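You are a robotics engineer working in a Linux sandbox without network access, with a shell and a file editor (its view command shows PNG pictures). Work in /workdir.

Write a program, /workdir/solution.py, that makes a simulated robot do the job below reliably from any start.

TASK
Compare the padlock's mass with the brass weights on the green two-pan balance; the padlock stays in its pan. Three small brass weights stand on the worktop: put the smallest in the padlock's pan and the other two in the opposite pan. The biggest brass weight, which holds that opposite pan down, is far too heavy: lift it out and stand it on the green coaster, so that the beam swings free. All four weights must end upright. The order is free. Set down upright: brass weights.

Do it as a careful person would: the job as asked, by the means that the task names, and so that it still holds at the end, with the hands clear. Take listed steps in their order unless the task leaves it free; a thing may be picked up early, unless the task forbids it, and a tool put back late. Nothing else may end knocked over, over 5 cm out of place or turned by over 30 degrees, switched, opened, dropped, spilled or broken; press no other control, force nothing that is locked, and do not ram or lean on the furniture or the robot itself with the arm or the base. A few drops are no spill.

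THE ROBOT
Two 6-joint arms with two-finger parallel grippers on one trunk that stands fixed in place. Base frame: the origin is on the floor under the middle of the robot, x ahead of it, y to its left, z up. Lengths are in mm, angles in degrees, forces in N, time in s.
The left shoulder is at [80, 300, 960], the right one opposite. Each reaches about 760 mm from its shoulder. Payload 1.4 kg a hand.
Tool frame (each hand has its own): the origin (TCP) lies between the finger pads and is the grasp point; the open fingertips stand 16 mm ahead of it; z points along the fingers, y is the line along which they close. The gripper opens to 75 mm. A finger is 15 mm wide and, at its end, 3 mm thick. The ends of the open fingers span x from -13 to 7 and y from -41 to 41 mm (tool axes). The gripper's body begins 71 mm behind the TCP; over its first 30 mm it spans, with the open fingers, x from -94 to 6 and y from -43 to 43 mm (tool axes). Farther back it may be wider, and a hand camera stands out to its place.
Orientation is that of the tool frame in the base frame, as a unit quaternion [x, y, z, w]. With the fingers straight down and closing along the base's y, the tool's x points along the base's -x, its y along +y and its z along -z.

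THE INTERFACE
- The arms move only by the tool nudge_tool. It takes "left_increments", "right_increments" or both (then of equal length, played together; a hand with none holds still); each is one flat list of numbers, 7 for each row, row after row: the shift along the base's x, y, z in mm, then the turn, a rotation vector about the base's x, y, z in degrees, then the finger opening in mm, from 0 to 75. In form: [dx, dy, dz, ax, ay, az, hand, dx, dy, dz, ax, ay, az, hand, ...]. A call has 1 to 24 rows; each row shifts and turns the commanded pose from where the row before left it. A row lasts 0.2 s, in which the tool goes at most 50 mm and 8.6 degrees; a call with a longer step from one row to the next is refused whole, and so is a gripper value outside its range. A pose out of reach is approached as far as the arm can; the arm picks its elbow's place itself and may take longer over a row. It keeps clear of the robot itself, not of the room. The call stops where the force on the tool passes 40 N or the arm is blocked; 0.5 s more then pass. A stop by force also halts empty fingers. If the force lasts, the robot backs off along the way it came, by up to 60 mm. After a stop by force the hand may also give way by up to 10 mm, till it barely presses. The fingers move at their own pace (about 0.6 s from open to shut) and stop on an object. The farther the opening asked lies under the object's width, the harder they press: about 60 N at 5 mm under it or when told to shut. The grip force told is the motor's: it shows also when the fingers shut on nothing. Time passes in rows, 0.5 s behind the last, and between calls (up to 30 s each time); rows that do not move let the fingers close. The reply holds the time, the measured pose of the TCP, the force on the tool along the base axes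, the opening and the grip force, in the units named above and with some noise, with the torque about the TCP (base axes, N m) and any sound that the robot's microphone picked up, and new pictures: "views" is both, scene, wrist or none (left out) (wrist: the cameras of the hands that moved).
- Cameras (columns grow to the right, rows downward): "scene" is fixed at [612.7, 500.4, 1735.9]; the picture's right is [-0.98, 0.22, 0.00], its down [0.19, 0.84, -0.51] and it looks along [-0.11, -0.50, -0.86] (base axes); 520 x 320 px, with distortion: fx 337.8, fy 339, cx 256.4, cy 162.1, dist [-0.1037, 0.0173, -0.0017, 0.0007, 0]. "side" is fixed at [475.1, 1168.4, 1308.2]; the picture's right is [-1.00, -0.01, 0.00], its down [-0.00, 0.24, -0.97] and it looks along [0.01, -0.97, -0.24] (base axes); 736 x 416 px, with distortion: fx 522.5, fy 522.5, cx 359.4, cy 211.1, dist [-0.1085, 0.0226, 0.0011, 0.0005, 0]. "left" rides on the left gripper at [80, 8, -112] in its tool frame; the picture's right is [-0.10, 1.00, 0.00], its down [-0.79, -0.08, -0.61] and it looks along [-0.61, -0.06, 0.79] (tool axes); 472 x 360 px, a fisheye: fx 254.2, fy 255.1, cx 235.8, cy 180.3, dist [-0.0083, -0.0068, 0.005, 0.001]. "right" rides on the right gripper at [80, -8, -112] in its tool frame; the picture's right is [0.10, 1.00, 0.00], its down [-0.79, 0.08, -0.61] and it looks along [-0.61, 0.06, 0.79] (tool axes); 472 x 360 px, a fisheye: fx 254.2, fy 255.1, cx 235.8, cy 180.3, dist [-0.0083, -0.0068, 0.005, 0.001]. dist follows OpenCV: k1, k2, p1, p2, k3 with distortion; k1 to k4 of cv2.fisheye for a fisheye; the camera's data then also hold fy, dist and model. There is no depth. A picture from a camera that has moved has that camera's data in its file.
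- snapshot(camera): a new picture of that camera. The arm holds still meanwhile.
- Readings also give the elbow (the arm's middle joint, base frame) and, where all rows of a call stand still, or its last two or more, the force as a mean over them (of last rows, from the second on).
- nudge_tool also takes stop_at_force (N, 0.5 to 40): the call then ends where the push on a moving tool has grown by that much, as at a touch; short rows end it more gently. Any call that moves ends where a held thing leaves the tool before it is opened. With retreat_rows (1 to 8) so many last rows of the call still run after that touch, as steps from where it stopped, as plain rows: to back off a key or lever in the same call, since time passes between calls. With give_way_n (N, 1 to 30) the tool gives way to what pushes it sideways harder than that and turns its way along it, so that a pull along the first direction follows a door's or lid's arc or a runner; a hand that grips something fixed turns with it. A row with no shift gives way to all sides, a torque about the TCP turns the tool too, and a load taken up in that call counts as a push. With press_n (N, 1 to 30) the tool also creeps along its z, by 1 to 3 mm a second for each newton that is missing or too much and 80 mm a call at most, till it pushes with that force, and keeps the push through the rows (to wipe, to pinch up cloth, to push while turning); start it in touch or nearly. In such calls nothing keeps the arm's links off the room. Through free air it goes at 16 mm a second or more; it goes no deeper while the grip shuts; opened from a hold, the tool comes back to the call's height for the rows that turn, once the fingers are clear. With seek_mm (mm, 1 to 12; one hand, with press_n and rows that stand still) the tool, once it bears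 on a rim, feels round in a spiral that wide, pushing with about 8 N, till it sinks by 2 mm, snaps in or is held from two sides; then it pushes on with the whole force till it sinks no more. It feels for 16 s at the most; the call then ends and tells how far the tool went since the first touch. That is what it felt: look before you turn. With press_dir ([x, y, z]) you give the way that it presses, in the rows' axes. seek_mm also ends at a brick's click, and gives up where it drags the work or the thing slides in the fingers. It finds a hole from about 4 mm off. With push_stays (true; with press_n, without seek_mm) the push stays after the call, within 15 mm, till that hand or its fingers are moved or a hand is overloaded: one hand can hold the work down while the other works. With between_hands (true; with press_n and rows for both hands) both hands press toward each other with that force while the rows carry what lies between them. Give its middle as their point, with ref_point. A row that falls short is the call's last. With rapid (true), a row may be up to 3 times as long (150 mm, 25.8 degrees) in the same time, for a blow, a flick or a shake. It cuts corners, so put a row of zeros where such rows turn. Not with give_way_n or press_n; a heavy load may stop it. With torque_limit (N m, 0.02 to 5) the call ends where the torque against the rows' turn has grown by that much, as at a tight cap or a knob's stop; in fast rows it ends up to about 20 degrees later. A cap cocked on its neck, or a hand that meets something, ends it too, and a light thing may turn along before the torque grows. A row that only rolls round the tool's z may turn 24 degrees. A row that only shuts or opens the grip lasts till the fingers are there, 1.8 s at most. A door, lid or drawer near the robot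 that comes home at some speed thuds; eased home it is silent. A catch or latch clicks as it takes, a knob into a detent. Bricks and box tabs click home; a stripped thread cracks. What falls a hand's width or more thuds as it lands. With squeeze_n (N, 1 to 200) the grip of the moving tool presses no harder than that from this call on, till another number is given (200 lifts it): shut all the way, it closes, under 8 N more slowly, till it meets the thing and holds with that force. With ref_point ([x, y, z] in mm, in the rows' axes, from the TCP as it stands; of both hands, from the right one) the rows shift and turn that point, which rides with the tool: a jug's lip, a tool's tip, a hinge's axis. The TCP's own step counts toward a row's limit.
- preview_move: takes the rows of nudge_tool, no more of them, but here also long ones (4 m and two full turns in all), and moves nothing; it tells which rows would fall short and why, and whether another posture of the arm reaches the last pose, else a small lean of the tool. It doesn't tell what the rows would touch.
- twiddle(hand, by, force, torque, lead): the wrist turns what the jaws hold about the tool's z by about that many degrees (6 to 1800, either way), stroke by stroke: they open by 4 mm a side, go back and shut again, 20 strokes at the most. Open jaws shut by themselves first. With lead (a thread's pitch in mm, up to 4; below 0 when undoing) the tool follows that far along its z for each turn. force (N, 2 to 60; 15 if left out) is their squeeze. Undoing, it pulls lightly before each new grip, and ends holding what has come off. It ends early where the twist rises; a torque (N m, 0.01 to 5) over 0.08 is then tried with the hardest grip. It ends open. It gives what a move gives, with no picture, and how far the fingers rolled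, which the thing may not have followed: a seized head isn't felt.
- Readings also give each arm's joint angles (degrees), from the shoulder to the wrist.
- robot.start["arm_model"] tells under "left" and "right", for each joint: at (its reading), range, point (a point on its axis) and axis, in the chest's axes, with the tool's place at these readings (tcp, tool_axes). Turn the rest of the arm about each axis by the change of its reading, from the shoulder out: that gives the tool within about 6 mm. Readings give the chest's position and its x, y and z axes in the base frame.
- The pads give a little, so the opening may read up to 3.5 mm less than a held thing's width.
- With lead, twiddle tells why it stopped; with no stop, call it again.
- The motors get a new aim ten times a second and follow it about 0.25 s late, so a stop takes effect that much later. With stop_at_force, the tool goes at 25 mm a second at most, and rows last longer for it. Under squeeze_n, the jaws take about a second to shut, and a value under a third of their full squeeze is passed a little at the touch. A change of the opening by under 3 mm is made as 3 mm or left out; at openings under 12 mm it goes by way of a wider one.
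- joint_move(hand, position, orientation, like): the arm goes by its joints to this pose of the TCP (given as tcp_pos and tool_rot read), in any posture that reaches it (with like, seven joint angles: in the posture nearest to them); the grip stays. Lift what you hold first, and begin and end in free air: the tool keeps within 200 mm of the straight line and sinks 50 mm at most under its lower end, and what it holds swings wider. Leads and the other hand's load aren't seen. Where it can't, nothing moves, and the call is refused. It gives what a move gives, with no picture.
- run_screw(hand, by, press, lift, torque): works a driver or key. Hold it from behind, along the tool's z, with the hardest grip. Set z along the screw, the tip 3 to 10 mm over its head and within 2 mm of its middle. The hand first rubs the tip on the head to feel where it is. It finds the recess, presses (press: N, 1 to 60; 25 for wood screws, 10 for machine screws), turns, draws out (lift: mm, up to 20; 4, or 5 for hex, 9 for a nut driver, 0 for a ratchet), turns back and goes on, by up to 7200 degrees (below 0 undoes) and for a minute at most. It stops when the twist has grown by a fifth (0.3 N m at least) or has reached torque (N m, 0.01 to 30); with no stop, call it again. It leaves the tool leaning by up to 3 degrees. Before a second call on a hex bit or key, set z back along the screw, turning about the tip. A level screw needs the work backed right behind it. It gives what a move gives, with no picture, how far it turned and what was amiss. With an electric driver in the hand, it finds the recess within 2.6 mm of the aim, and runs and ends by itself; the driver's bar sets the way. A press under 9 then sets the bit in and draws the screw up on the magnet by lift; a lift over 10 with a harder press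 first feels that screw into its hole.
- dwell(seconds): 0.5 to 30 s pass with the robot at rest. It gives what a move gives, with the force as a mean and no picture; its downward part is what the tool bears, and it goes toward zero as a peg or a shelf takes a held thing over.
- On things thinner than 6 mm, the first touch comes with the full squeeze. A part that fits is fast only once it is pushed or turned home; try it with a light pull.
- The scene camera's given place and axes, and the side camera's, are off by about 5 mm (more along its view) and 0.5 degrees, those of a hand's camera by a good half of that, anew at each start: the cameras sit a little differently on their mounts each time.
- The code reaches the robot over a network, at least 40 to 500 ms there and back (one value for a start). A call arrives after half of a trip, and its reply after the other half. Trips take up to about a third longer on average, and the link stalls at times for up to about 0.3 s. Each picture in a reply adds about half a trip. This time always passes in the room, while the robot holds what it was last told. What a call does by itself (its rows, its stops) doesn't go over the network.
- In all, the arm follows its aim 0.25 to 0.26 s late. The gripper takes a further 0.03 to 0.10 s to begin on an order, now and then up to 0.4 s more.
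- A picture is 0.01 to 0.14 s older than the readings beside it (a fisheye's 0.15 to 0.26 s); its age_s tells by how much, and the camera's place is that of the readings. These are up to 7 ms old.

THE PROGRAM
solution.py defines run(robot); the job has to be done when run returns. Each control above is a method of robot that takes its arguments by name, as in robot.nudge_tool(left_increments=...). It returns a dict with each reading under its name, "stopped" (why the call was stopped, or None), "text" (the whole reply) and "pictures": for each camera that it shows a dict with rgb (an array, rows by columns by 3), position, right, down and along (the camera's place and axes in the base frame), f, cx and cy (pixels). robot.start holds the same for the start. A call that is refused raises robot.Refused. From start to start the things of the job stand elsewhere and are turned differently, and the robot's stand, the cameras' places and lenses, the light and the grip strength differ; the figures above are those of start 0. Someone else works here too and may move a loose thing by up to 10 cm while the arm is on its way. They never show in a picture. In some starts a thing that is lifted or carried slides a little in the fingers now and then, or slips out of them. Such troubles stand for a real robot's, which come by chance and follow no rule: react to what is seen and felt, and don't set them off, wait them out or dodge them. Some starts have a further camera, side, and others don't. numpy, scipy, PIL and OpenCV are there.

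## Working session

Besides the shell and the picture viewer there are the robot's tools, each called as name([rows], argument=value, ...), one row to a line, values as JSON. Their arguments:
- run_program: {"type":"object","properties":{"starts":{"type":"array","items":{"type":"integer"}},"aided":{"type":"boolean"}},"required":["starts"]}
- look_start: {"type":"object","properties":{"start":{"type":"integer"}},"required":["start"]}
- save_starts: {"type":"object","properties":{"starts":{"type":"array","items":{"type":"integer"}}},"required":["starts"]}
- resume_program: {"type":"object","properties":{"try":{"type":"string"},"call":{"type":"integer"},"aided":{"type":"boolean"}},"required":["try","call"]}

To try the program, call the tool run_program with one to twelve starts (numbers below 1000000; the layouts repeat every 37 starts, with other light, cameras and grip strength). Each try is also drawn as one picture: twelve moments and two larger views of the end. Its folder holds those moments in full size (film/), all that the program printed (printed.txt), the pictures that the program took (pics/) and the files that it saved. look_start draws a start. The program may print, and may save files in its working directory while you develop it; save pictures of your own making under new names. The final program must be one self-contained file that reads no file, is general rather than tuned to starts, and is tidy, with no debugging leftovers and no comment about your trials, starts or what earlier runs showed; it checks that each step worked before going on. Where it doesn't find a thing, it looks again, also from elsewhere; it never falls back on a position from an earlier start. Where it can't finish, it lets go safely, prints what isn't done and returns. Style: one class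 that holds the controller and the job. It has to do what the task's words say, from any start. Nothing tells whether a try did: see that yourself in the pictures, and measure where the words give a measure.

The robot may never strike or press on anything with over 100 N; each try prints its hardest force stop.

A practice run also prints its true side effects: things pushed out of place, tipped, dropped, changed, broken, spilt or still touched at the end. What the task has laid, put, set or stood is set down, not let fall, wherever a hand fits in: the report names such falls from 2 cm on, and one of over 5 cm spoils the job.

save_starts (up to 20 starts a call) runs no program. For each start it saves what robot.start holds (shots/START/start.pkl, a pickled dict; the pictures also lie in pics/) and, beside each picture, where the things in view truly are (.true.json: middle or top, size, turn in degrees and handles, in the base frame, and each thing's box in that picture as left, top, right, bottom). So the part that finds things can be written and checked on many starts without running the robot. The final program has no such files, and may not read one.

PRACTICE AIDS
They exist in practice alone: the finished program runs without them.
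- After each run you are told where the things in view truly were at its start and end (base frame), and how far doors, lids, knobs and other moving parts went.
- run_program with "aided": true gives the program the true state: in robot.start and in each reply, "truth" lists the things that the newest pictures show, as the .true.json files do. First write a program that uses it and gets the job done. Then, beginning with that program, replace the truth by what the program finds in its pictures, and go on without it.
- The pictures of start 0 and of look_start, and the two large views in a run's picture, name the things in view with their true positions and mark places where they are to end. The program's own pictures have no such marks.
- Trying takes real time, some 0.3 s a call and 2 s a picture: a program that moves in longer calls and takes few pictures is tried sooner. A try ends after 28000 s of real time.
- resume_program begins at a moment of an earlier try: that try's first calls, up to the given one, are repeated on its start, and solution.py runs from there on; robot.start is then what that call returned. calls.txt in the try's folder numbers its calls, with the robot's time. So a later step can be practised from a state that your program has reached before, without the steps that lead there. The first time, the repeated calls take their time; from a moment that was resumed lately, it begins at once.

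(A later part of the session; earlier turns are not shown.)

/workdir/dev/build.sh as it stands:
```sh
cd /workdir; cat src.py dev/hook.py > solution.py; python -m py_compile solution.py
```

run_program(starts=[401,402,403,404,405,406])

```text
start 401: the program ran to its end; ended at 377 s after 169 calls; force stops 0; side effects: none; picture: runs/038_start401/film.png
truly, at the start (base frame, mm): 20 g brass weight middle [606.0, 89.0, 909.0], turned 23.0 degrees; left balance pan top [680.0, 49.0, 1012.0], turned -90.0 degrees; 100 g brass weight middle [534.0, -349.0, 915.0], turned 0.0 degrees; right balance pan top [680.0, -149.0, 980.0], turned -90.0 degrees; 50 g brass weight middle [528.0, -71.0, 912.0], turned 83.0 degrees; 500 g brass weight middle [700.0, -149.0, 1006.0], turned 0.0 degrees; green coaster middle [574.0, 216.0, 902.0], turned 62.0 degrees; dishwasher start button middle [508.0, -262.0, 783.0], slid to -0.0 (shut 0.0, open 2.0); dishwasher power button middle [508.0, 76.0, 783.0], slid to -0.0 (shut 0.0, open 2.0); black patterned coffee saucer middle [713.0, 260.0, 908.0], turned 0.0 degrees; dishwasher program dial middle [499.0, 17.0, 789.0], turned to 0.0 degrees (shut 0.0, open 240.0); black patterned coffee cup middle [720.0, 263.0, 931.0], turned 19.0 degrees; right balance pan middle [680.0, -149.0, 982.0], turned to -9.0 degrees (shut -12.0, open 12.0); two-pan balance middle [680.0, -50.0, 967.0], turned -90.0 degrees; balance beam middle [680.0, -50.0, 965.0], turned to 9.0 degrees (shut -9.0, open 9.0); corner drawer middle [717.0, 492.0, 765.0], slid to 0.0 (shut 0.0, open 379.0)
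truly, at the end (base frame, mm): 20 g brass weight middle [656.0, 57.0, 1005.0], turned 23.0 degrees; left balance pan top [680.0, 50.0, 996.0], turned -90.0 degrees; 100 g brass weight middle [694.0, -170.0, 1011.0], turned 18.0 degrees; right balance pan top [680.0, -150.0, 996.0], turned -90.0 degrees; 50 g brass weight middle [656.0, -157.0, 1008.0], turned 70.0 degrees; 500 g brass weight middle [575.0, 216.0, 931.0], turned 55.0 degrees; green coaster middle [574.0, 216.0, 902.0], turned 62.0 degrees; dishwasher start button middle [508.0, -262.0, 783.0], slid to -0.0 (shut 0.0, open 2.0); right balance pan middle [680.0, -150.0, 997.0], turned to 0.0 degrees (shut -12.0, open 12.0); black patterned coffee cup middle [720.0, 263.0, 931.0], turned 19.0 degrees; black patterned coffee saucer middle [713.0, 260.0, 908.0], turned 0.0 degrees; dishwasher power button middle [508.0, 76.0, 783.0], slid to -0.0 (shut 0.0, open 2.0); water glass middle [730.0, 540.0, 963.0], turned 25.0 degrees; left balance pan middle [680.0, 50.0, 997.0], turned to 0.0 degrees (shut -12.0, open 12.0); balance beam middle [680.0, -50.0, 965.0], turned to -0.0 degrees (shut -9.0, open 9.0); dishwasher program dial middle [499.0, 17.0, 789.0], turned to 0.0 degrees (shut 0.0, open 240.0)
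truly, parts that move: dishwasher start button slides from 0 (shut) to 2 (open) mm: -0 at the start, -0 to -0 on the way, -0 at the end; dishwasher power button slides from 0 (shut) to 2 (open) mm: -0 at the start, -0 to -0 on the way, -0 at the end; dishwasher program dial turns from 0 (shut) to 240 (open) degrees: 0 at the start, 0 to 0 on the way, 0 at the end; right balance pan turns from -12 (shut) to 12 (open) degrees: -9 at the start, -9 to -9 on the way, -9 at the end; balance beam turns from -9 (shut) to 9 (open) degrees: 9 at the start, -9 to 9 on the way, -0 at the end; corner drawer slides from 0 (shut) to 379 (open) mm: 0 at the start, 0 to 0 on the way, 0 at the end; left balance pan turns from -12 (shut) to 12 (open) degrees: -9 at the start, -9 to -9 on the way, -9 at the end; coffee machine button slides from 0 (shut) to 3 (open) mm: -0 at the start, -0 to -0 on the way, -0 at the end

start 402: the program ran to its end; ended at 368 s after 208 calls; force stops 0; side effects: none; picture: runs/038_start402/film.png
truly, at the start (base frame, mm): 20 g brass weight middle [572.0, 35.0, 909.0], turned 20.0 degrees; left balance pan top [680.0, 49.0, 1012.0], turned -90.0 degrees; 100 g brass weight middle [543.0, -314.0, 915.0], turned 43.0 degrees; right balance pan top [680.0, -149.0, 980.0], turned -90.0 degrees; 50 g brass weight middle [554.0, -181.0, 912.0], turned 130.0 degrees; 500 g brass weight middle [700.0, -149.0, 1006.0], turned 0.0 degrees; green coaster middle [558.0, 288.0, 902.0], turned -132.0 degrees; dishwasher start button middle [508.0, -262.0, 783.0], slid to -0.0 (shut 0.0, open 2.0); dishwasher power button middle [508.0, 76.0, 783.0], slid to -0.0 (shut 0.0, open 2.0); dishwasher program dial middle [499.0, 17.0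, 789.0], turned to 0.0 degrees (shut 0.0, open 240.0); black patterned coffee saucer middle [713.0, 260.0, 908.0], turned 0.0 degrees; black patterned coffee cup middle [720.0, 263.0, 931.0], turned 19.0 degrees; right balance pan middle [680.0, -149.0, 982.0], turned to -9.0 degrees (shut -12.0, open 12.0); two-pan balance middle [680.0, -50.0, 967.0], turned -90.0 degrees; balance beam middle [680.0, -50.0, 965.0], turned to 9.0 degrees (shut -9.0, open 9.0); corner drawer middle [717.0, 492.0, 765.0], slid to 0.0 (shut 0.0, open 379.0)
truly, at the end (base frame, mm): 20 g brass weight middle [663.0, 73.0, 1005.0], turned 32.0 degrees; left balance pan top [680.0, 50.0, 996.0], turned -90.0 degrees; 100 g brass weight middle [682.0, -173.0, 1011.0], turned 57.0 degrees; right balance pan top [680.0, -150.0, 996.0], turned -90.0 degrees; 50 g brass weight middle [652.0, -138.0, 1008.0], turned 108.0 degrees; 500 g brass weight middle [558.0, 290.0, 931.0], turned 67.0 degrees; green coaster middle [558.0, 288.0, 902.0], turned -132.0 degrees; dishwasher start button middle [508.0, -262.0, 783.0], slid to -0.0 (shut 0.0, open 2.0); black patterned coffee cup middle [720.0, 263.0, 931.0], turned 19.0 degrees; right balance pan middle [680.0, -150.0, 997.0], turned to 0.1 degrees (shut -12.0, open 12.0); black patterned coffee saucer middle [713.0, 260.0, 908.0], turned 0.0 degrees; dishwasher power button middle [508.0, 76.0, 783.0], slid to -0.0 (shut 0.0, open 2.0); water glass middle [730.0, 540.0, 963.0], turned 25.0 degrees; left balance pan middle [680.0, 50.0, 997.0], turned to 0.1 degrees (shut -12.0, open 12.0); balance beam middle [680.0, -50.0, 965.0], turned to -0.1 degrees (shut -9.0, open 9.0); dishwasher program dial middle [499.0, 17.0, 789.0], turned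 to 0.0 degrees (shut 0.0, open 240.0)
truly, parts that move: dishwasher start button slides from 0 (shut) to 2 (open) mm: -0 at the start, -0 to -0 on the way, -0 at the end; dishwasher power button slides from 0 (shut) to 2 (open) mm: -0 at the start, -0 to -0 on the way, -0 at the end; dishwasher program dial turns from 0 (shut) to 240 (open) degrees: 0 at the start, 0 to 0 on the way, 0 at the end; right balance pan turns from -12 (shut) to 12 (open) degrees: -9 at the start, -9 to -9 on the way, -9 at the end; balance beam turns from -9 (shut) to 9 (open) degrees: 9 at the start, -9 to 9 on the way, -0.1 at the end; corner drawer slides from 0 (shut) to 379 (open) mm: 0 at the start, 0 to 0 on the way, 0 at the end; left balance pan turns from -12 (shut) to 12 (open) degrees: -9 at the start, -9 to -9 on the way, -9 at the end; coffee machine button slides from 0 (shut) to 3 (open) mm: -0 at the start, -0 to -0 on the way, -0 at the end

start 403: the program ran to its end; ended at 487 s after 225 calls; force stops 0; side effects: none; picture: runs/038_start403/film.png
truly, at the start (base frame, mm): 20 g brass weight middle [540.0, 79.0, 909.0], turned -39.0 degrees; left balance pan top [680.0, 99.0, 1012.0], turned -90.0 degrees; 100 g brass weight middle [616.0, -224.0, 915.0], turned -135.0 degrees; right balance pan top [680.0, -99.0, 980.0], turned -90.0 degrees; 50 g brass weight middle [534.0, 11.0, 912.0], turned -129.0 degrees; 500 g brass weight middle [700.0, -99.0, 1006.0], turned 0.0 degrees; green coaster middle [561.0, 247.0, 902.0], turned -19.0 degrees; dishwasher start button middle [508.0, -212.0, 783.0], slid to -0.0 (shut 0.0, open 2.0); dishwasher power button middle [508.0, 126.0, 783.0], slid to -0.0 (shut 0.0, open 2.0); dishwasher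 program dial middle [499.0, 67.0, 789.0], turned to -0.0 degrees (shut 0.0, open 240.0); black patterned coffee saucer middle [713.0, 310.0, 908.0], turned 0.0 degrees; black patterned coffee cup middle [720.0, 313.0, 931.0], turned 19.0 degrees; right balance pan middle [680.0, -99.0, 982.0], turned to -9.0 degrees (shut -12.0, open 12.0); left balance pan middle [680.0, 99.0, 1013.0], turned to -9.0 degrees (shut -12.0, open 12.0); padlock middle [695.0, 96.0, 1019.0], turned 0.0 degrees; two-pan balance middle [680.0, 0.0, 967.0], turned -90.0 degrees
truly, at the end (base frame, mm): 20 g brass weight middle [655.0, 105.0, 1005.0], turned -20.0 degrees; left balance pan top [680.0, 100.0, 996.0], turned -90.0 degrees; 100 g brass weight middle [696.0, -118.0, 1011.0], turned -125.0 degrees; right balance pan top [680.0, -100.0, 996.0], turned -90.0 degrees; 50 g brass weight middle [655.0, -110.0, 1008.0], turned -147.0 degrees; 500 g brass weight middle [564.0, 249.0, 931.0], turned 36.0 degrees; green coaster middle [561.0, 247.0, 902.0], turned -19.0 degrees; dishwasher start button middle [508.0, -212.0, 783.0], slid to -0.0 (shut 0.0, open 2.0); black patterned coffee cup middle [720.0, 313.0, 931.0], turned 19.0 degrees; black patterned coffee saucer middle [713.0, 310.0, 908.0], turned 0.0 degrees; dishwasher power button middle [508.0, 126.0, 783.0], slid to -0.0 (shut 0.0, open 2.0); right balance pan middle [680.0, -100.0, 997.0], turned to -0.0 degrees (shut -12.0, open 12.0); left balance pan middle [680.0, 100.0, 997.0], turned to -0.0 degrees (shut -12.0, open 12.0); dishwasher program dial middle [499.0, 67.0, 789.0], turned to -0.0 degrees (shut 0.0, open 240.0); padlock middle [692.0, 100.0, 1004.0], turned 7.0 degrees; water glass middle [730.0,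 590.0, 963.0], turned 25.0 degrees
truly, parts that move: dishwasher start button slides from 0 (shut) to 2 (open) mm: -0 at the start, -0 to -0 on the way, -0 at the end; dishwasher power button slides from 0 (shut) to 2 (open) mm: -0 at the start, -0 to -0 on the way, -0 at the end; dishwasher program dial turns from 0 (shut) to 240 (open) degrees: -0 at the start, -0 to -0 on the way, -0 at the end; right balance pan turns from -12 (shut) to 12 (open) degrees: -9 at the start, -9 to -9 on the way, -9 at the end; left balance pan turns from -12 (shut) to 12 (open) degrees: -9 at the start, -9 to -9 on the way, -9 at the end; balance beam turns from -9 (shut) to 9 (open) degrees: 9 at the start, -9 to 9 on the way, 0 at the end; coffee machine button slides from 0 (shut) to 3 (open) mm: -0 at the start, -0 to -0 on the way, -0 at the end; right balance pan turns from -12 (shut) to 12 (open) degrees: 9 at the start, 9 to 9 on the way, 9 at the end
Trouble: the 500 g weight slipped out.
Trouble: the 50 g weight doesn't stand where it was put.
Trouble: not found: 50 g weight.

start 404: the program ran to its end; ended at 520 s after 270 calls; force stops 0; side effects: weight was dropped, not set down; picture: runs/038_start404/film.png
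truly, at the start (base frame, mm): 20 g brass weight middle [504.0, 40.0, 909.0], turned 42.0 degrees; left balance pan top [680.0, 99.0, 1012.0], turned -90.0 degrees; 100 g brass weight middle [575.0, -240.0, 915.0], turned -137.0 degrees; right balance pan top [680.0, -99.0, 980.0], turned -90.0 degrees; 50 g brass weight middle [516.0, -207.0, 912.0], turned -30.0 degrees; 500 g brass weight middle [700.0, -99.0, 1006.0], turned 0.0 degrees; green coaster middle [547.0, 283.0, 902.0], turned -19.0 degrees; dishwasher start button middle [508.0, -212.0, 783.0], slid to -0.0 (shut 0.0, open 2.0); dishwasher power button middle [508.0, 126.0, 783.0], slid to -0.0 (shut 0.0, open 2.0); dishwasher program dial middle [499.0, 67.0, 789.0], turned to 0.0 degrees (shut 0.0, open 240.0); black patterned coffee saucer middle [713.0, 310.0, 908.0], turned 0.0 degrees; black patterned coffee cup middle [720.0, 313.0, 931.0], turned 19.0 degrees; right balance pan middle [680.0, -99.0, 982.0], turned to -9.0 degrees (shut -12.0, open 12.0); left balance pan middle [680.0, 99.0, 1013.0], turned to -9.0 degrees (shut -12.0, open 12.0); padlock middle [695.0, 96.0, 1019.0], turned 0.0 degrees; two-pan balance middle [680.0, 0.0, 967.0], turned -90.0 degrees
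truly, at the end (base frame, mm): 20 g brass weight middle [655.0, 104.0, 1005.0], turned 54.0 degrees; left balance pan top [680.0, 100.0, 996.0], turned -90.0 degrees; 100 g brass weight middle [696.0, -119.0, 1011.0], turned -129.0 degrees; right balance pan top [680.0, -100.0, 996.0], turned -90.0 degrees; 50 g brass weight middle [654.0, -108.0, 1008.0], turned -23.0 degrees; 500 g brass weight middle [-180.0, 103.0, 71.0], turned -42.0 degrees; green coaster middle [547.0, 283.0, 902.0], turned -19.0 degrees; dishwasher start button middle [508.0, -212.0, 783.0], slid to -0.0 (shut 0.0, open 2.0); black patterned coffee cup middle [720.0, 313.0, 931.0], turned 19.0 degrees; dishwasher power button middle [508.0, 126.0, 783.0], slid to -0.0 (shut 0.0, open 2.0); black patterned coffee saucer middle [713.0, 310.0, 908.0], turned 0.0 degrees; right balance pan middle [680.0, -100.0, 997.0], turned to 0.0 degrees (shut -12.0, open 12.0); dishwasher program dial middle [499.0, 67.0, 789.0], turned to 0.0 degrees (shut 0.0, open 240.0); left balance pan middle [680.0, 100.0, 997.0], turned to 0.0 degrees (shut -12.0, open 12.0); padlock middle [695.0, 98.0, 1003.0], turned 0.0 degrees
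truly, parts that move: dishwasher start button slides from 0 (shut) to 2 (open) mm: -0 at the start, -0 to -0 on the way, -0 at the end; dishwasher power button slides from 0 (shut) to 2 (open) mm: -0 at the start, -0 to -0 on the way, -0 at the end; dishwasher program dial turns from 0 (shut) to 240 (open) degrees: 0 at the start, 0 to 0 on the way, 0 at the end; right balance pan turns from -12 (shut) to 12 (open) degrees: -9 at the start, -9 to -9 on the way, -9 at the end; left balance pan turns from -12 (shut) to 12 (open) degrees: -9 at the start, -9 to -9 on the way, -9 at the end; balance beam turns from -9 (shut) to 9 (open) degrees: 9 at the start, -9 to 9 on the way, -0 at the end; coffee machine button slides from 0 (shut) to 3 (open) mm: -0 at the start, -0 to -0 on the way, -0 at the end; right balance pan turns from -12 (shut) to 12 (open) degrees: 9 at the start, 9 to 9 on the way, 9 at the end
Trouble: the 500 g weight is not where it was.
Trouble: the 500 g weight slipped out.
Trouble: not found: 500 g weight.
Trouble: not found: 500 g weight.
Trouble: not found: 500 g weight.
Not done: the 500 g weight is not seen standing in its place.

start 405: the program ran to its end; ended at 612 s after 288 calls; force stops 0; side effects: balance was pushed out of place; picture: runs/038_start405/film.png
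truly, at the start (base frame, mm): 20 g brass weight middle [522.0, -85.0, 909.0], turned 112.0 degrees; left balance pan top [680.0, 99.0, 1012.0], turned -90.0 degrees; 100 g brass weight middle [655.0, -235.0, 915.0], turned 13.0 degrees; right balance pan top [680.0, -99.0, 980.0], turned -90.0 degrees; 50 g brass weight middle [555.0, 13.0, 912.0], turned 175.0 degrees; 500 g brass weight middle [700.0, -99.0, 1006.0], turned 0.0 degrees; green coaster middle [551.0, 313.0, 902.0], turned -42.0 degrees; dishwasher start button middle [508.0, -212.0, 783.0], slid to -0.0 (shut 0.0, open 2.0); dishwasher power button middle [508.0, 126.0, 783.0], slid to -0.0 (shut 0.0, open 2.0); dishwasher program dial middle [499.0, 67.0, 789.0], turned to 0.0 degrees (shut 0.0, open 240.0); black patterned coffee saucer middle [713.0, 310.0, 908.0], turned 0.0 degrees; black patterned coffee cup middle [720.0, 313.0, 931.0], turned 19.0 degrees; right balance pan middle [680.0, -99.0, 982.0], turned to -9.0 degrees (shut -12.0, open 12.0); left balance pan middle [680.0, 99.0, 1013.0], turned to -9.0 degrees (shut -12.0, open 12.0); padlock middle [695.0, 96.0, 1019.0], turned 0.0 degrees; two-pan balance middle [680.0, 0.0, 967.0], turned -90.0 degrees
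truly, at the end (base frame, mm): 20 g brass weight middle [632.0, 131.0, 1005.0], turned 118.0 degrees; left balance pan top [649.0, 118.0, 996.0], turned -119.0 degrees; 100 g brass weight middle [569.0, -89.0, 1011.0], turned -8.0 degrees; right balance pan top [553.0, -58.0, 996.0], turned -119.0 degrees; 50 g brass weight middle [528.0, -49.0, 1008.0], turned 179.0 degrees; 500 g brass weight middle [539.0, 310.0, 931.0], turned -34.0 degrees; green coaster middle [551.0, 313.0, 902.0], turned -42.0 degrees; dishwasher start button middle [508.0, -212.0, 783.0], slid to -0.0 (shut 0.0, open 2.0); right balance pan middle [553.0, -58.0, 997.0], turned to -0.1 degrees (shut -12.0, open 12.0); black patterned coffee cup middle [720.0, 313.0, 931.0], turned 19.0 degrees; black patterned coffee saucer middle [713.0, 310.0, 908.0], turned 0.0 degrees; left balance pan middle [649.0, 118.0, 997.0], turned to -0.1 degrees (shut -12.0, open 12.0); dishwasher power button middle [508.0, 126.0, 783.0], slid to -0.0 (shut 0.0, open 2.0); padlock middle [659.0, 109.0, 1004.0], turned -29.0 degrees; balance beam middle [601.0, 30.0, 965.0], turned to 0.1 degrees (shut -9.0, open 9.0); dishwasher program dial middle [499.0, 67.0, 789.0], turned to 0.0 degrees (shut 0.0, open 240.0)
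truly, parts that move: dishwasher start button slides from 0 (shut) to 2 (open) mm: -0 at the start, -0 to -0 on the way, -0 at the end; dishwasher power button slides from 0 (shut) to 2 (open) mm: -0 at the start, -0 to -0 on the way, -0 at the end; dishwasher program dial turns from 0 (shut) to 240 (open) degrees: 0 at the start, 0 to 0 on the way, 0 at the end; right balance pan turns from -12 (shut) to 12 (open) degrees: -9 at the start, -9 to -9 on the way, -9 at the end; left balance pan turns from -12 (shut) to 12 (open) degrees: -9 at the start, -9 to -9 on the way, -9 at the end; balance beam turns from -9 (shut) to 9 (open) degrees: 9 at the start, -9 to 9 on the way, 0.1 at the end; coffee machine button slides from 0 (shut) to 3 (open) mm: -0 at the start, -0 to -0 on the way, -0 at the end; right balance pan turns from -12 (shut) to 12 (open) degrees: -9 at the start, -9 to -9 on the way, -9 at the end
Trouble: the 500 g weight is not where it was.
Trouble: the 500 g weight is not where it was.
Trouble: the 500 g weight is not where it was.
Trouble: the 500 g weight slipped out.
Trouble: the right hand doesn't get where it is sent.
Trouble: a pose is out of the right arm's reach.
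Trouble: the right hand doesn't get where it is sent.
Trouble: the right hand doesn't get where it is sent.
Trouble: the right hand doesn't get where it is sent.
Trouble: the right hand doesn't get where it is sent.
Trouble: the right hand doesn't get where it is sent.
Trouble: the 50 g weight doesn't stand where it was put.
Trouble: not found: 50 g weight.

start 406: the program ran to its end; ended at 1231 s after 629 calls; force stops 0; side effects: weight tipped; weight on the floor; weight was dropped, not set down; picture: runs/038_start406/film.png
truly, at the start (base frame, mm): 20 g brass weight middle [612.0, 25.0, 909.0], turned -177.0 degrees; left balance pan top [680.0, 49.0, 1012.0], turned -90.0 degrees; 100 g brass weight middle [598.0, -150.0, 915.0], turned -90.0 degrees; right balance pan top [680.0, -149.0, 980.0], turned -90.0 degrees; 50 g brass weight middle [566.0, -98.0, 912.0], turned -86.0 degrees; 500 g brass weight middle [700.0, -149.0, 1006.0], turned 0.0 degrees; green coaster middle [541.0, 170.0, 902.0], turned -108.0 degrees; dishwasher start button middle [508.0, -262.0, 783.0], slid to -0.0 (shut 0.0, open 2.0); dishwasher power button middle [508.0, 76.0, 783.0], slid to -0.0 (shut 0.0, open 2.0); black patterned coffee saucer middle [713.0, 260.0, 908.0], turned 0.0 degrees; dishwasher program dial middle [499.0, 17.0, 789.0], turned to -0.0 degrees (shut 0.0, open 240.0); black patterned coffee cup middle [720.0, 263.0, 931.0], turned 19.0 degrees; right balance pan middle [680.0, -149.0, 982.0], turned to -9.0 degrees (shut -12.0, open 12.0); two-pan balance middle [680.0, -50.0, 967.0], turned -90.0 degrees; balance beam middle [680.0, -50.0, 965.0], turned to 9.0 degrees (shut -9.0, open 9.0); corner drawer middle [717.0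, 492.0, 765.0], slid to 0.0 (shut 0.0, open 379.0)
truly, at the end (base frame, mm): 20 g brass weight middle [529.0, -1.0, 909.0], turned -161.0 degrees; left balance pan top [681.0, 49.0, 980.0], turned -89.0 degrees; 100 g brass weight middle [463.0, 566.0, 23.0], turned 40.0 degrees; right balance pan top [685.0, -149.0, 1012.0], turned -89.0 degrees; 50 g brass weight middle [706.0, -171.0, 1024.0], turned -99.0 degrees; 500 g brass weight middle [541.0, 174.0, 931.0], turned 38.0 degrees; green coaster middle [541.0, 170.0, 902.0], turned -108.0 degrees; dishwasher start button middle [508.0, -262.0, 783.0], slid to -0.0 (shut 0.0, open 2.0); right balance pan middle [685.0, -149.0, 1013.0], turned to 9.0 degrees (shut -12.0, open 12.0); black patterned coffee cup middle [720.0, 263.0, 931.0], turned 19.0 degrees; black patterned coffee saucer middle [713.0, 260.0, 908.0], turned 0.0 degrees; dishwasher power button middle [508.0, 76.0, 783.0], slid to -0.0 (shut 0.0, open 2.0); water glass middle [730.0, 540.0, 963.0], turned 25.0 degrees; dishwasher program dial middle [499.0, 17.0, 789.0], turned to 0.0 degrees (shut 0.0, open 240.0); left balance pan middle [681.0, 49.0, 982.0], turned to 9.0 degrees (shut -12.0, open 12.0); balance beam middle [683.0, -50.0, 965.0], turned to -9.0 degrees (shut -9.0, open 9.0)
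truly, parts that move: dishwasher start button slides from 0 (shut) to 2 (open) mm: -0 at the start, -0 to -0 on the way, -0 at the end; dishwasher power button slides from 0 (shut) to 2 (open) mm: -0 at the start, -0 to -0 on the way, -0 at the end; dishwasher program dial turns from 0 (shut) to 240 (open) degrees: -0 at the start, -0 to -0 on the way, 0 at the end; right balance pan turns from -12 (shut) to 12 (open) degrees: -9 at the start, -9 to -9 on the way, -9 at the end; balance beam turns from -9 (shut) to 9 (open) degrees: 9 at the start, -9 to 9 on the way, -9 at the end; corner drawer slides from 0 (shut) to 379 (open) mm: 0 at the start, 0 to 0 on the way, 0 at the end; left balance pan turns from -12 (shut) to 12 (open) degrees: -9 at the start, -9 to -9 on the way, -9 at the end; coffee machine button slides from 0 (shut) to 3 (open) mm: -0 at the start, -0 to -0 on the way, -0 at the end
Trouble: the 100 g weight slipped out.
Trouble: the 100 g weight slipped out.
Trouble: not found: 100 g weight.
Trouble: not found: 100 g weight.
Trouble: not found: 100 g weight.
Not done: the 20 g weight is not seen standing in its place.
Not done: the 100 g weight is not seen standing in its place.
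```

View /workdir/runs/038_start405/film.png

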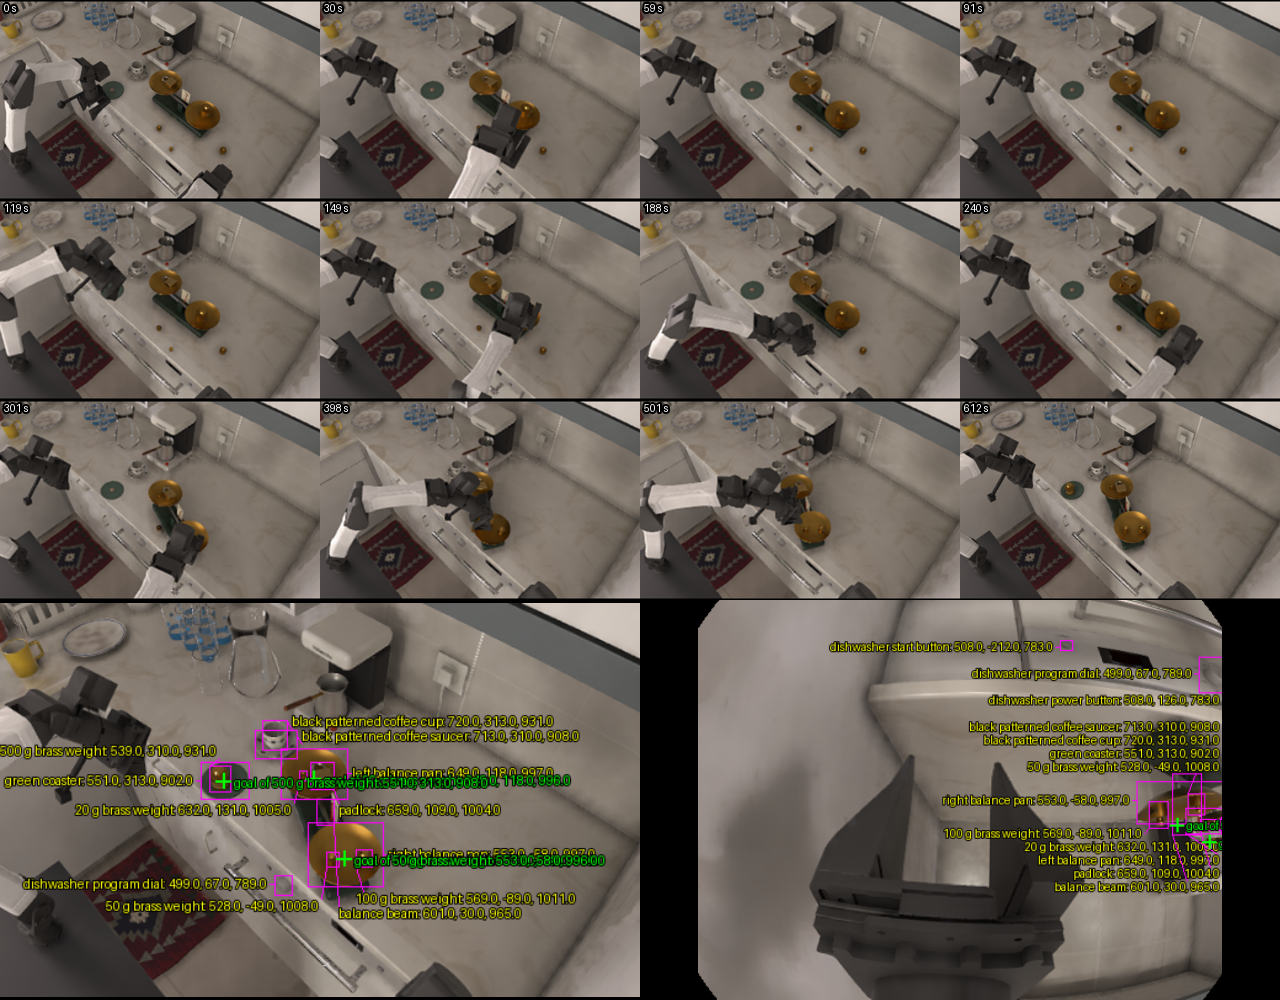

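```bash
cd /workdir && ls runs/038_start405 runs/038_start405/pics | head -30; head -70 runs/038_start405/calls.txt | cut -c1-150
```

```text
runs/038_start405:
calls.txt
film
film.png
pics
printed.txt
solution.py

runs/038_start405/pics:
000_left.json
000_left.png
000_right.json
000_right.png
000_scene.json
000_scene.png
000_side.json
000_side.png
006_left.json
006_left.png
009_left.json
009_left.png
013_right.json
013_right.png
015_right.json
015_right.png
019_right.json
019_right.png
022_right.json
022_right.png
029_left.json
1 2.6 s nudge_tool
2 4.8 s nudge_tool
3 7.3 s nudge_tool
4 10.6 s nudge_tool
5 11.5 s nudge_tool
6 14.2 s nudge_tool
7 15.1 s nudge_tool
8 18.8 s nudge_tool
9 22.3 s nudge_tool
10 23.4 s nudge_tool
11 26.4 s nudge_tool
12 27.3 s nudge_tool
13 29.7 s nudge_tool
14 33.0 s nudge_tool
15 33.9 s nudge_tool
16 36.4 s nudge_tool
17 37.3 s nudge_tool
18 40.5 s nudge_tool
19 41.8 s nudge_tool
20 46.7 s nudge_tool
21 50.3 s nudge_tool
22 51.2 s nudge_tool
23 54.1 s nudge_tool
24 55.0 s nudge_tool
25 58.6 s nudge_tool
26 62.1 s nudge_tool
27 63.0 s nudge_tool
28 66.0 s nudge_tool
29 66.8 s nudge_tool
30 71.1 s nudge_tool
31 72.3 s nudge_tool
32 77.6 s nudge_tool
33 78.5 s nudge_tool
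34 83.2 s nudge_tool
35 84.0 s nudge_tool
36 87.0 s nudge_tool
37 87.9 s nudge_tool
38 91.2 s nudge_tool
39 94.7 s nudge_tool
40 95.6 s nudge_tool
41 98.5 s nudge_tool
42 99.4 s nudge_tool
43 103.5 s nudge_tool
44 104.6 s nudge_tool
45 110.0 s nudge_tool
46 110.8 s nudge_tool
47 115.5 s nudge_tool
48 116.4 s nudge_tool
49 119.3 s nudge_tool
50 120.3 s nudge_tool
51 123.7 s nudge_tool
52 127.2 s nudge_tool
53 128.0 s nudge_tool
54 131.0 s nudge_tool
55 131.8 s nudge_tool
56 134.0 s nudge_tool
57 136.9 s nudge_tool
58 137.8 s nudge_tool
59 140.3 s nudge_tool
60 141.1 s nudge_tool
61 143.0 s nudge_tool
62 143.8 s nudge_tool
63 145.9 s nudge_tool
64 146.8 s nudge_tool
65 148.1 s nudge_tool
66 149.4 s nudge_tool
67 150.7 s nudge_tool
68 151.5 s nudge_tool
69 153.1 s nudge_tool
70 156.6 s nudge_tool
```

```bash
cd /workdir && sh dev/build.sh
```

```text
(no output)
```

run_program(starts=[403,404,405,406], aided=true)

```text
start 403: the program ran to its end; ended at 347 s after 175 calls; force stops 0; side effects: none; picture: runs/039_start403/film.png
truly, at the start (base frame, mm): 20 g brass weight middle [540.0, 79.0, 909.0], turned -39.0 degrees; left balance pan top [680.0, 99.0, 1012.0], turned -90.0 degrees; 100 g brass weight middle [616.0, -224.0, 915.0], turned -135.0 degrees; right balance pan top [680.0, -99.0, 980.0], turned -90.0 degrees; 50 g brass weight middle [534.0, 11.0, 912.0], turned -129.0 degrees; 500 g brass weight middle [700.0, -99.0, 1006.0], turned 0.0 degrees; green coaster middle [561.0, 247.0, 902.0], turned -19.0 degrees; dishwasher start button middle [508.0, -212.0, 783.0], slid to -0.0 (shut 0.0, open 2.0); dishwasher power button middle [508.0, 126.0, 783.0], slid to -0.0 (shut 0.0, open 2.0); dishwasher program dial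 middle [499.0, 67.0, 789.0], turned to -0.0 degrees (shut 0.0, open 240.0); black patterned coffee saucer middle [713.0, 310.0, 908.0], turned 0.0 degrees; black patterned coffee cup middle [720.0, 313.0, 931.0], turned 19.0 degrees; right balance pan middle [680.0, -99.0, 982.0], turned to -9.0 degrees (shut -12.0, open 12.0); left balance pan middle [680.0, 99.0, 1013.0], turned to -9.0 degrees (shut -12.0, open 12.0); padlock middle [695.0, 96.0, 1019.0], turned 0.0 degrees; two-pan balance middle [680.0, 0.0, 967.0], turned -90.0 degrees
truly, at the end (base frame, mm): 20 g brass weight middle [659.0, 106.0, 1005.0], turned -32.0 degrees; left balance pan top [680.0, 100.0, 996.0], turned -90.0 degrees; 100 g brass weight middle [692.0, -122.0, 1011.0], turned -128.0 degrees; right balance pan top [680.0, -100.0, 996.0], turned -90.0 degrees; 50 g brass weight middle [654.0, -106.0, 1008.0], turned -159.0 degrees; 500 g brass weight middle [562.0, 247.0, 931.0], turned 37.0 degrees; green coaster middle [561.0, 247.0, 902.0], turned -19.0 degrees; dishwasher start button middle [508.0, -212.0, 783.0], slid to -0.0 (shut 0.0, open 2.0); black patterned coffee cup middle [720.0, 313.0, 931.0], turned 19.0 degrees; black patterned coffee saucer middle [713.0, 310.0, 908.0], turned 0.0 degrees; dishwasher power button middle [508.0, 126.0, 783.0], slid to -0.0 (shut 0.0, open 2.0); right balance pan middle [680.0, -100.0, 997.0], turned to 0.0 degrees (shut -12.0, open 12.0); left balance pan middle [680.0, 100.0, 997.0], turned to 0.0 degrees (shut -12.0, open 12.0); dishwasher program dial middle [499.0, 67.0, 789.0], turned to -0.0 degrees (shut 0.0, open 240.0); padlock middle [695.0, 98.0, 1003.0], turned 0.0 degrees; water glass middle [730.0, 590.0, 963.0], turned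 25.0 degrees
truly, parts that move: dishwasher start button slides from 0 (shut) to 2 (open) mm: -0 at the start, -0 to -0 on the way, -0 at the end; dishwasher power button slides from 0 (shut) to 2 (open) mm: -0 at the start, -0 to -0 on the way, -0 at the end; dishwasher program dial turns from 0 (shut) to 240 (open) degrees: -0 at the start, -0 to -0 on the way, -0 at the end; right balance pan turns from -12 (shut) to 12 (open) degrees: -9 at the start, -9 to -9 on the way, -9 at the end; left balance pan turns from -12 (shut) to 12 (open) degrees: -9 at the start, -9 to -9 on the way, -9 at the end; balance beam turns from -9 (shut) to 9 (open) degrees: 9 at the start, -9 to 9 on the way, -0 at the end; coffee machine button slides from 0 (shut) to 3 (open) mm: -0 at the start, -0 to -0 on the way, -0 at the end; right balance pan turns from -12 (shut) to 12 (open) degrees: 9 at the start, 9 to 9 on the way, 9 at the end

start 404: the program ran to its end; ended at 308 s after 177 calls; force stops 0; side effects: none; picture: runs/039_start404/film.png
truly, at the start (base frame, mm): 20 g brass weight middle [504.0, 40.0, 909.0], turned 42.0 degrees; left balance pan top [680.0, 99.0, 1012.0], turned -90.0 degrees; 100 g brass weight middle [575.0, -240.0, 915.0], turned -137.0 degrees; right balance pan top [680.0, -99.0, 980.0], turned -90.0 degrees; 50 g brass weight middle [516.0, -207.0, 912.0], turned -30.0 degrees; 500 g brass weight middle [700.0, -99.0, 1006.0], turned 0.0 degrees; green coaster middle [547.0, 283.0, 902.0], turned -19.0 degrees; dishwasher start button middle [508.0, -212.0, 783.0], slid to -0.0 (shut 0.0, open 2.0); dishwasher power button middle [508.0, 126.0, 783.0], slid to -0.0 (shut 0.0, open 2.0); dishwasher program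 dial middle [499.0, 67.0, 789.0], turned to 0.0 degrees (shut 0.0, open 240.0); black patterned coffee saucer middle [713.0, 310.0, 908.0], turned 0.0 degrees; black patterned coffee cup middle [720.0, 313.0, 931.0], turned 19.0 degrees; right balance pan middle [680.0, -99.0, 982.0], turned to -9.0 degrees (shut -12.0, open 12.0); left balance pan middle [680.0, 99.0, 1013.0], turned to -9.0 degrees (shut -12.0, open 12.0); padlock middle [695.0, 96.0, 1019.0], turned 0.0 degrees; two-pan balance middle [680.0, 0.0, 967.0], turned -90.0 degrees
truly, at the end (base frame, mm): 20 g brass weight middle [655.0, 104.0, 1005.0], turned 66.0 degrees; left balance pan top [680.0, 100.0, 996.0], turned -90.0 degrees; 100 g brass weight middle [696.0, -122.0, 1011.0], turned -128.0 degrees; right balance pan top [680.0, -100.0, 996.0], turned -90.0 degrees; 50 g brass weight middle [656.0, -107.0, 1008.0], turned -24.0 degrees; 500 g brass weight middle [548.0, 283.0, 931.0], turned 70.0 degrees; green coaster middle [547.0, 283.0, 902.0], turned -19.0 degrees; dishwasher start button middle [508.0, -212.0, 783.0], slid to -0.0 (shut 0.0, open 2.0); black patterned coffee cup middle [720.0, 313.0, 931.0], turned 19.0 degrees; dishwasher power button middle [508.0, 126.0, 783.0], slid to -0.0 (shut 0.0, open 2.0); black patterned coffee saucer middle [713.0, 310.0, 908.0], turned 0.0 degrees; right balance pan middle [680.0, -100.0, 997.0], turned to 0.0 degrees (shut -12.0, open 12.0); dishwasher program dial middle [499.0, 67.0, 789.0], turned to 0.0 degrees (shut 0.0, open 240.0); left balance pan middle [680.0, 100.0, 997.0], turned to 0.0 degrees (shut -12.0, open 12.0); padlock middle [695.0, 98.0, 1003.0], turned 0.0 degrees; water glass middle [730.0, 590.0, 963.0],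 turned 25.0 degrees
truly, parts that move: dishwasher start button slides from 0 (shut) to 2 (open) mm: -0 at the start, -0 to -0 on the way, -0 at the end; dishwasher power button slides from 0 (shut) to 2 (open) mm: -0 at the start, -0 to -0 on the way, -0 at the end; dishwasher program dial turns from 0 (shut) to 240 (open) degrees: 0 at the start, 0 to 0 on the way, 0 at the end; right balance pan turns from -12 (shut) to 12 (open) degrees: -9 at the start, -9 to -9 on the way, -9 at the end; left balance pan turns from -12 (shut) to 12 (open) degrees: -9 at the start, -9 to -9 on the way, -9 at the end; balance beam turns from -9 (shut) to 9 (open) degrees: 9 at the start, -9 to 9 on the way, -0 at the end; coffee machine button slides from 0 (shut) to 3 (open) mm: -0 at the start, -0 to -0 on the way, -0 at the end; right balance pan turns from -12 (shut) to 12 (open) degrees: 9 at the start, 9 to 9 on the way, 9 at the end

start 405: the program ran to its end; ended at 442 s after 221 calls; force stops 0; side effects: none; picture: runs/039_start405/film.png
truly, at the start (base frame, mm): 20 g brass weight middle [522.0, -85.0, 909.0], turned 112.0 degrees; left balance pan top [680.0, 99.0, 1012.0], turned -90.0 degrees; 100 g brass weight middle [655.0, -235.0, 915.0], turned 13.0 degrees; right balance pan top [680.0, -99.0, 980.0], turned -90.0 degrees; 50 g brass weight middle [555.0, 13.0, 912.0], turned 175.0 degrees; 500 g brass weight middle [700.0, -99.0, 1006.0], turned 0.0 degrees; green coaster middle [551.0, 313.0, 902.0], turned -42.0 degrees; dishwasher start button middle [508.0, -212.0, 783.0], slid to -0.0 (shut 0.0, open 2.0); dishwasher power button middle [508.0, 126.0, 783.0], slid to -0.0 (shut 0.0, open 2.0); dishwasher program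 dial middle [499.0, 67.0, 789.0], turned to 0.0 degrees (shut 0.0, open 240.0); black patterned coffee saucer middle [713.0, 310.0, 908.0], turned 0.0 degrees; black patterned coffee cup middle [720.0, 313.0, 931.0], turned 19.0 degrees; right balance pan middle [680.0, -99.0, 982.0], turned to -9.0 degrees (shut -12.0, open 12.0); left balance pan middle [680.0, 99.0, 1013.0], turned to -9.0 degrees (shut -12.0, open 12.0); padlock middle [695.0, 96.0, 1019.0], turned 0.0 degrees; two-pan balance middle [680.0, 0.0, 967.0], turned -90.0 degrees
truly, at the end (base frame, mm): 20 g brass weight middle [656.0, 109.0, 1005.0], turned 135.0 degrees; left balance pan top [680.0, 100.0, 996.0], turned -90.0 degrees; 100 g brass weight middle [694.0, -121.0, 1011.0], turned 30.0 degrees; right balance pan top [680.0, -100.0, 996.0], turned -90.0 degrees; 50 g brass weight middle [657.0, -106.0, 1008.0], turned 160.0 degrees; 500 g brass weight middle [549.0, 315.0, 931.0], turned 48.0 degrees; green coaster middle [551.0, 313.0, 902.0], turned -42.0 degrees; dishwasher start button middle [508.0, -212.0, 783.0], slid to -0.0 (shut 0.0, open 2.0); black patterned coffee cup middle [720.0, 313.0, 931.0], turned 19.0 degrees; black patterned coffee saucer middle [713.0, 310.0, 908.0], turned 0.0 degrees; dishwasher power button middle [508.0, 126.0, 783.0], slid to -0.0 (shut 0.0, open 2.0); left balance pan middle [680.0, 100.0, 997.0], turned to 0.0 degrees (shut -12.0, open 12.0); right balance pan middle [680.0, -100.0, 997.0], turned to 0.0 degrees (shut -12.0, open 12.0); dishwasher program dial middle [499.0, 67.0, 789.0], turned to 0.0 degrees (shut 0.0, open 240.0); padlock middle [695.0, 98.0, 1003.0], turned 0.0 degrees; water glass middle [730.0, 590.0, 963.0], turned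 25.0 degrees
truly, parts that move: dishwasher start button slides from 0 (shut) to 2 (open) mm: -0 at the start, -0 to -0 on the way, -0 at the end; dishwasher power button slides from 0 (shut) to 2 (open) mm: -0 at the start, -0 to -0 on the way, -0 at the end; dishwasher program dial turns from 0 (shut) to 240 (open) degrees: 0 at the start, 0 to 0 on the way, 0 at the end; right balance pan turns from -12 (shut) to 12 (open) degrees: -9 at the start, -9 to -9 on the way, -9 at the end; left balance pan turns from -12 (shut) to 12 (open) degrees: -9 at the start, -9 to -9 on the way, -9 at the end; balance beam turns from -9 (shut) to 9 (open) degrees: 9 at the start, -9 to 9 on the way, -0 at the end; coffee machine button slides from 0 (shut) to 3 (open) mm: -0 at the start, -0 to -0 on the way, -0 at the end; right balance pan turns from -12 (shut) to 12 (open) degrees: 9 at the start, 9 to 9 on the way, 9 at the end
Trouble: the 500 g weight is not where it was.
Trouble: the 500 g weight is not where it was.
Trouble: the 100 g weight slipped out.

start 406: the program ran to its end; ended at 684 s after 317 calls; force stops 0; side effects: none; picture: runs/039_start406/film.png
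truly, at the start (base frame, mm): 20 g brass weight middle [612.0, 25.0, 909.0], turned -177.0 degrees; left balance pan top [680.0, 49.0, 1012.0], turned -90.0 degrees; 100 g brass weight middle [598.0, -150.0, 915.0], turned -90.0 degrees; right balance pan top [680.0, -149.0, 980.0], turned -90.0 degrees; 50 g brass weight middle [566.0, -98.0, 912.0], turned -86.0 degrees; 500 g brass weight middle [700.0, -149.0, 1006.0], turned 0.0 degrees; green coaster middle [541.0, 170.0, 902.0], turned -108.0 degrees; dishwasher start button middle [508.0, -262.0, 783.0], slid to -0.0 (shut 0.0, open 2.0); dishwasher power button middle [508.0, 76.0, 783.0], slid to -0.0 (shut 0.0, open 2.0); black patterned coffee saucer middle [713.0, 260.0, 908.0], turned 0.0 degrees; dishwasher program dial middle [499.0, 17.0, 789.0], turned to -0.0 degrees (shut 0.0, open 240.0); black patterned coffee cup middle [720.0, 263.0, 931.0], turned 19.0 degrees; right balance pan middle [680.0, -149.0, 982.0], turned to -9.0 degrees (shut -12.0, open 12.0); two-pan balance middle [680.0, -50.0, 967.0], turned -90.0 degrees; balance beam middle [680.0, -50.0, 965.0], turned to 9.0 degrees (shut -9.0, open 9.0); corner drawer middle [717.0, 492.0, 765.0], slid to 0.0 (shut 0.0, open 379.0)
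truly, at the end (base frame, mm): 20 g brass weight middle [659.0, 56.0, 1005.0], turned 132.0 degrees; left balance pan top [680.0, 50.0, 996.0], turned -90.0 degrees; 100 g brass weight middle [659.0, -157.0, 1011.0], turned -69.0 degrees; right balance pan top [680.0, -150.0, 996.0], turned -90.0 degrees; 50 g brass weight middle [697.0, -172.0, 1008.0], turned -69.0 degrees; 500 g brass weight middle [542.0, 173.0, 931.0], turned 50.0 degrees; green coaster middle [541.0, 170.0, 902.0], turned -108.0 degrees; dishwasher start button middle [508.0, -262.0, 783.0], slid to -0.0 (shut 0.0, open 2.0); black patterned coffee cup middle [720.0, 263.0, 931.0], turned 19.0 degrees; black patterned coffee saucer middle [713.0, 260.0, 908.0], turned 0.0 degrees; right balance pan middle [680.0, -150.0, 997.0], turned to -0.0 degrees (shut -12.0, open 12.0); dishwasher power button middle [508.0, 76.0, 783.0], slid to -0.0 (shut 0.0, open 2.0); water glass middle [730.0, 540.0, 963.0], turned 25.0 degrees; left balance pan middle [680.0, 50.0, 997.0], turned to -0.0 degrees (shut -12.0, open 12.0); dishwasher program dial middle [499.0, 17.0, 789.0], turned to -0.0 degrees (shut 0.0, open 240.0); balance beam middle [680.0, -50.0, 965.0], turned to 0.0 degrees (shut -9.0, open 9.0)
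truly, parts that move: dishwasher start button slides from 0 (shut) to 2 (open) mm: -0 at the start, -0 to -0 on the way, -0 at the end; dishwasher power button slides from 0 (shut) to 2 (open) mm: -0 at the start, -0 to -0 on the way, -0 at the end; dishwasher program dial turns from 0 (shut) to 240 (open) degrees: -0 at the start, -0 to -0 on the way, -0 at the end; right balance pan turns from -12 (shut) to 12 (open) degrees: -9 at the start, -9 to -9 on the way, -9 at the end; balance beam turns from -9 (shut) to 9 (open) degrees: 9 at the start, -9 to 9 on the way, 0 at the end; corner drawer slides from 0 (shut) to 379 (open) mm: 0 at the start, 0 to 0 on the way, 0 at the end; left balance pan turns from -12 (shut) to 12 (open) degrees: -9 at the start, -9 to -9 on the way, -9 at the end; coffee machine button slides from 0 (shut) to 3 (open) mm: -0 at the start, -0 to -0 on the way, -0 at the end
Trouble: the 100 g weight slipped out.
Trouble: the 100 g weight is not where it was.
Trouble: the 100 g weight is not where it was.
Trouble: the 100 g weight is not where it was.
Trouble: the 100 g weight slipped out.
Trouble: the 100 g weight is not where it was.
```

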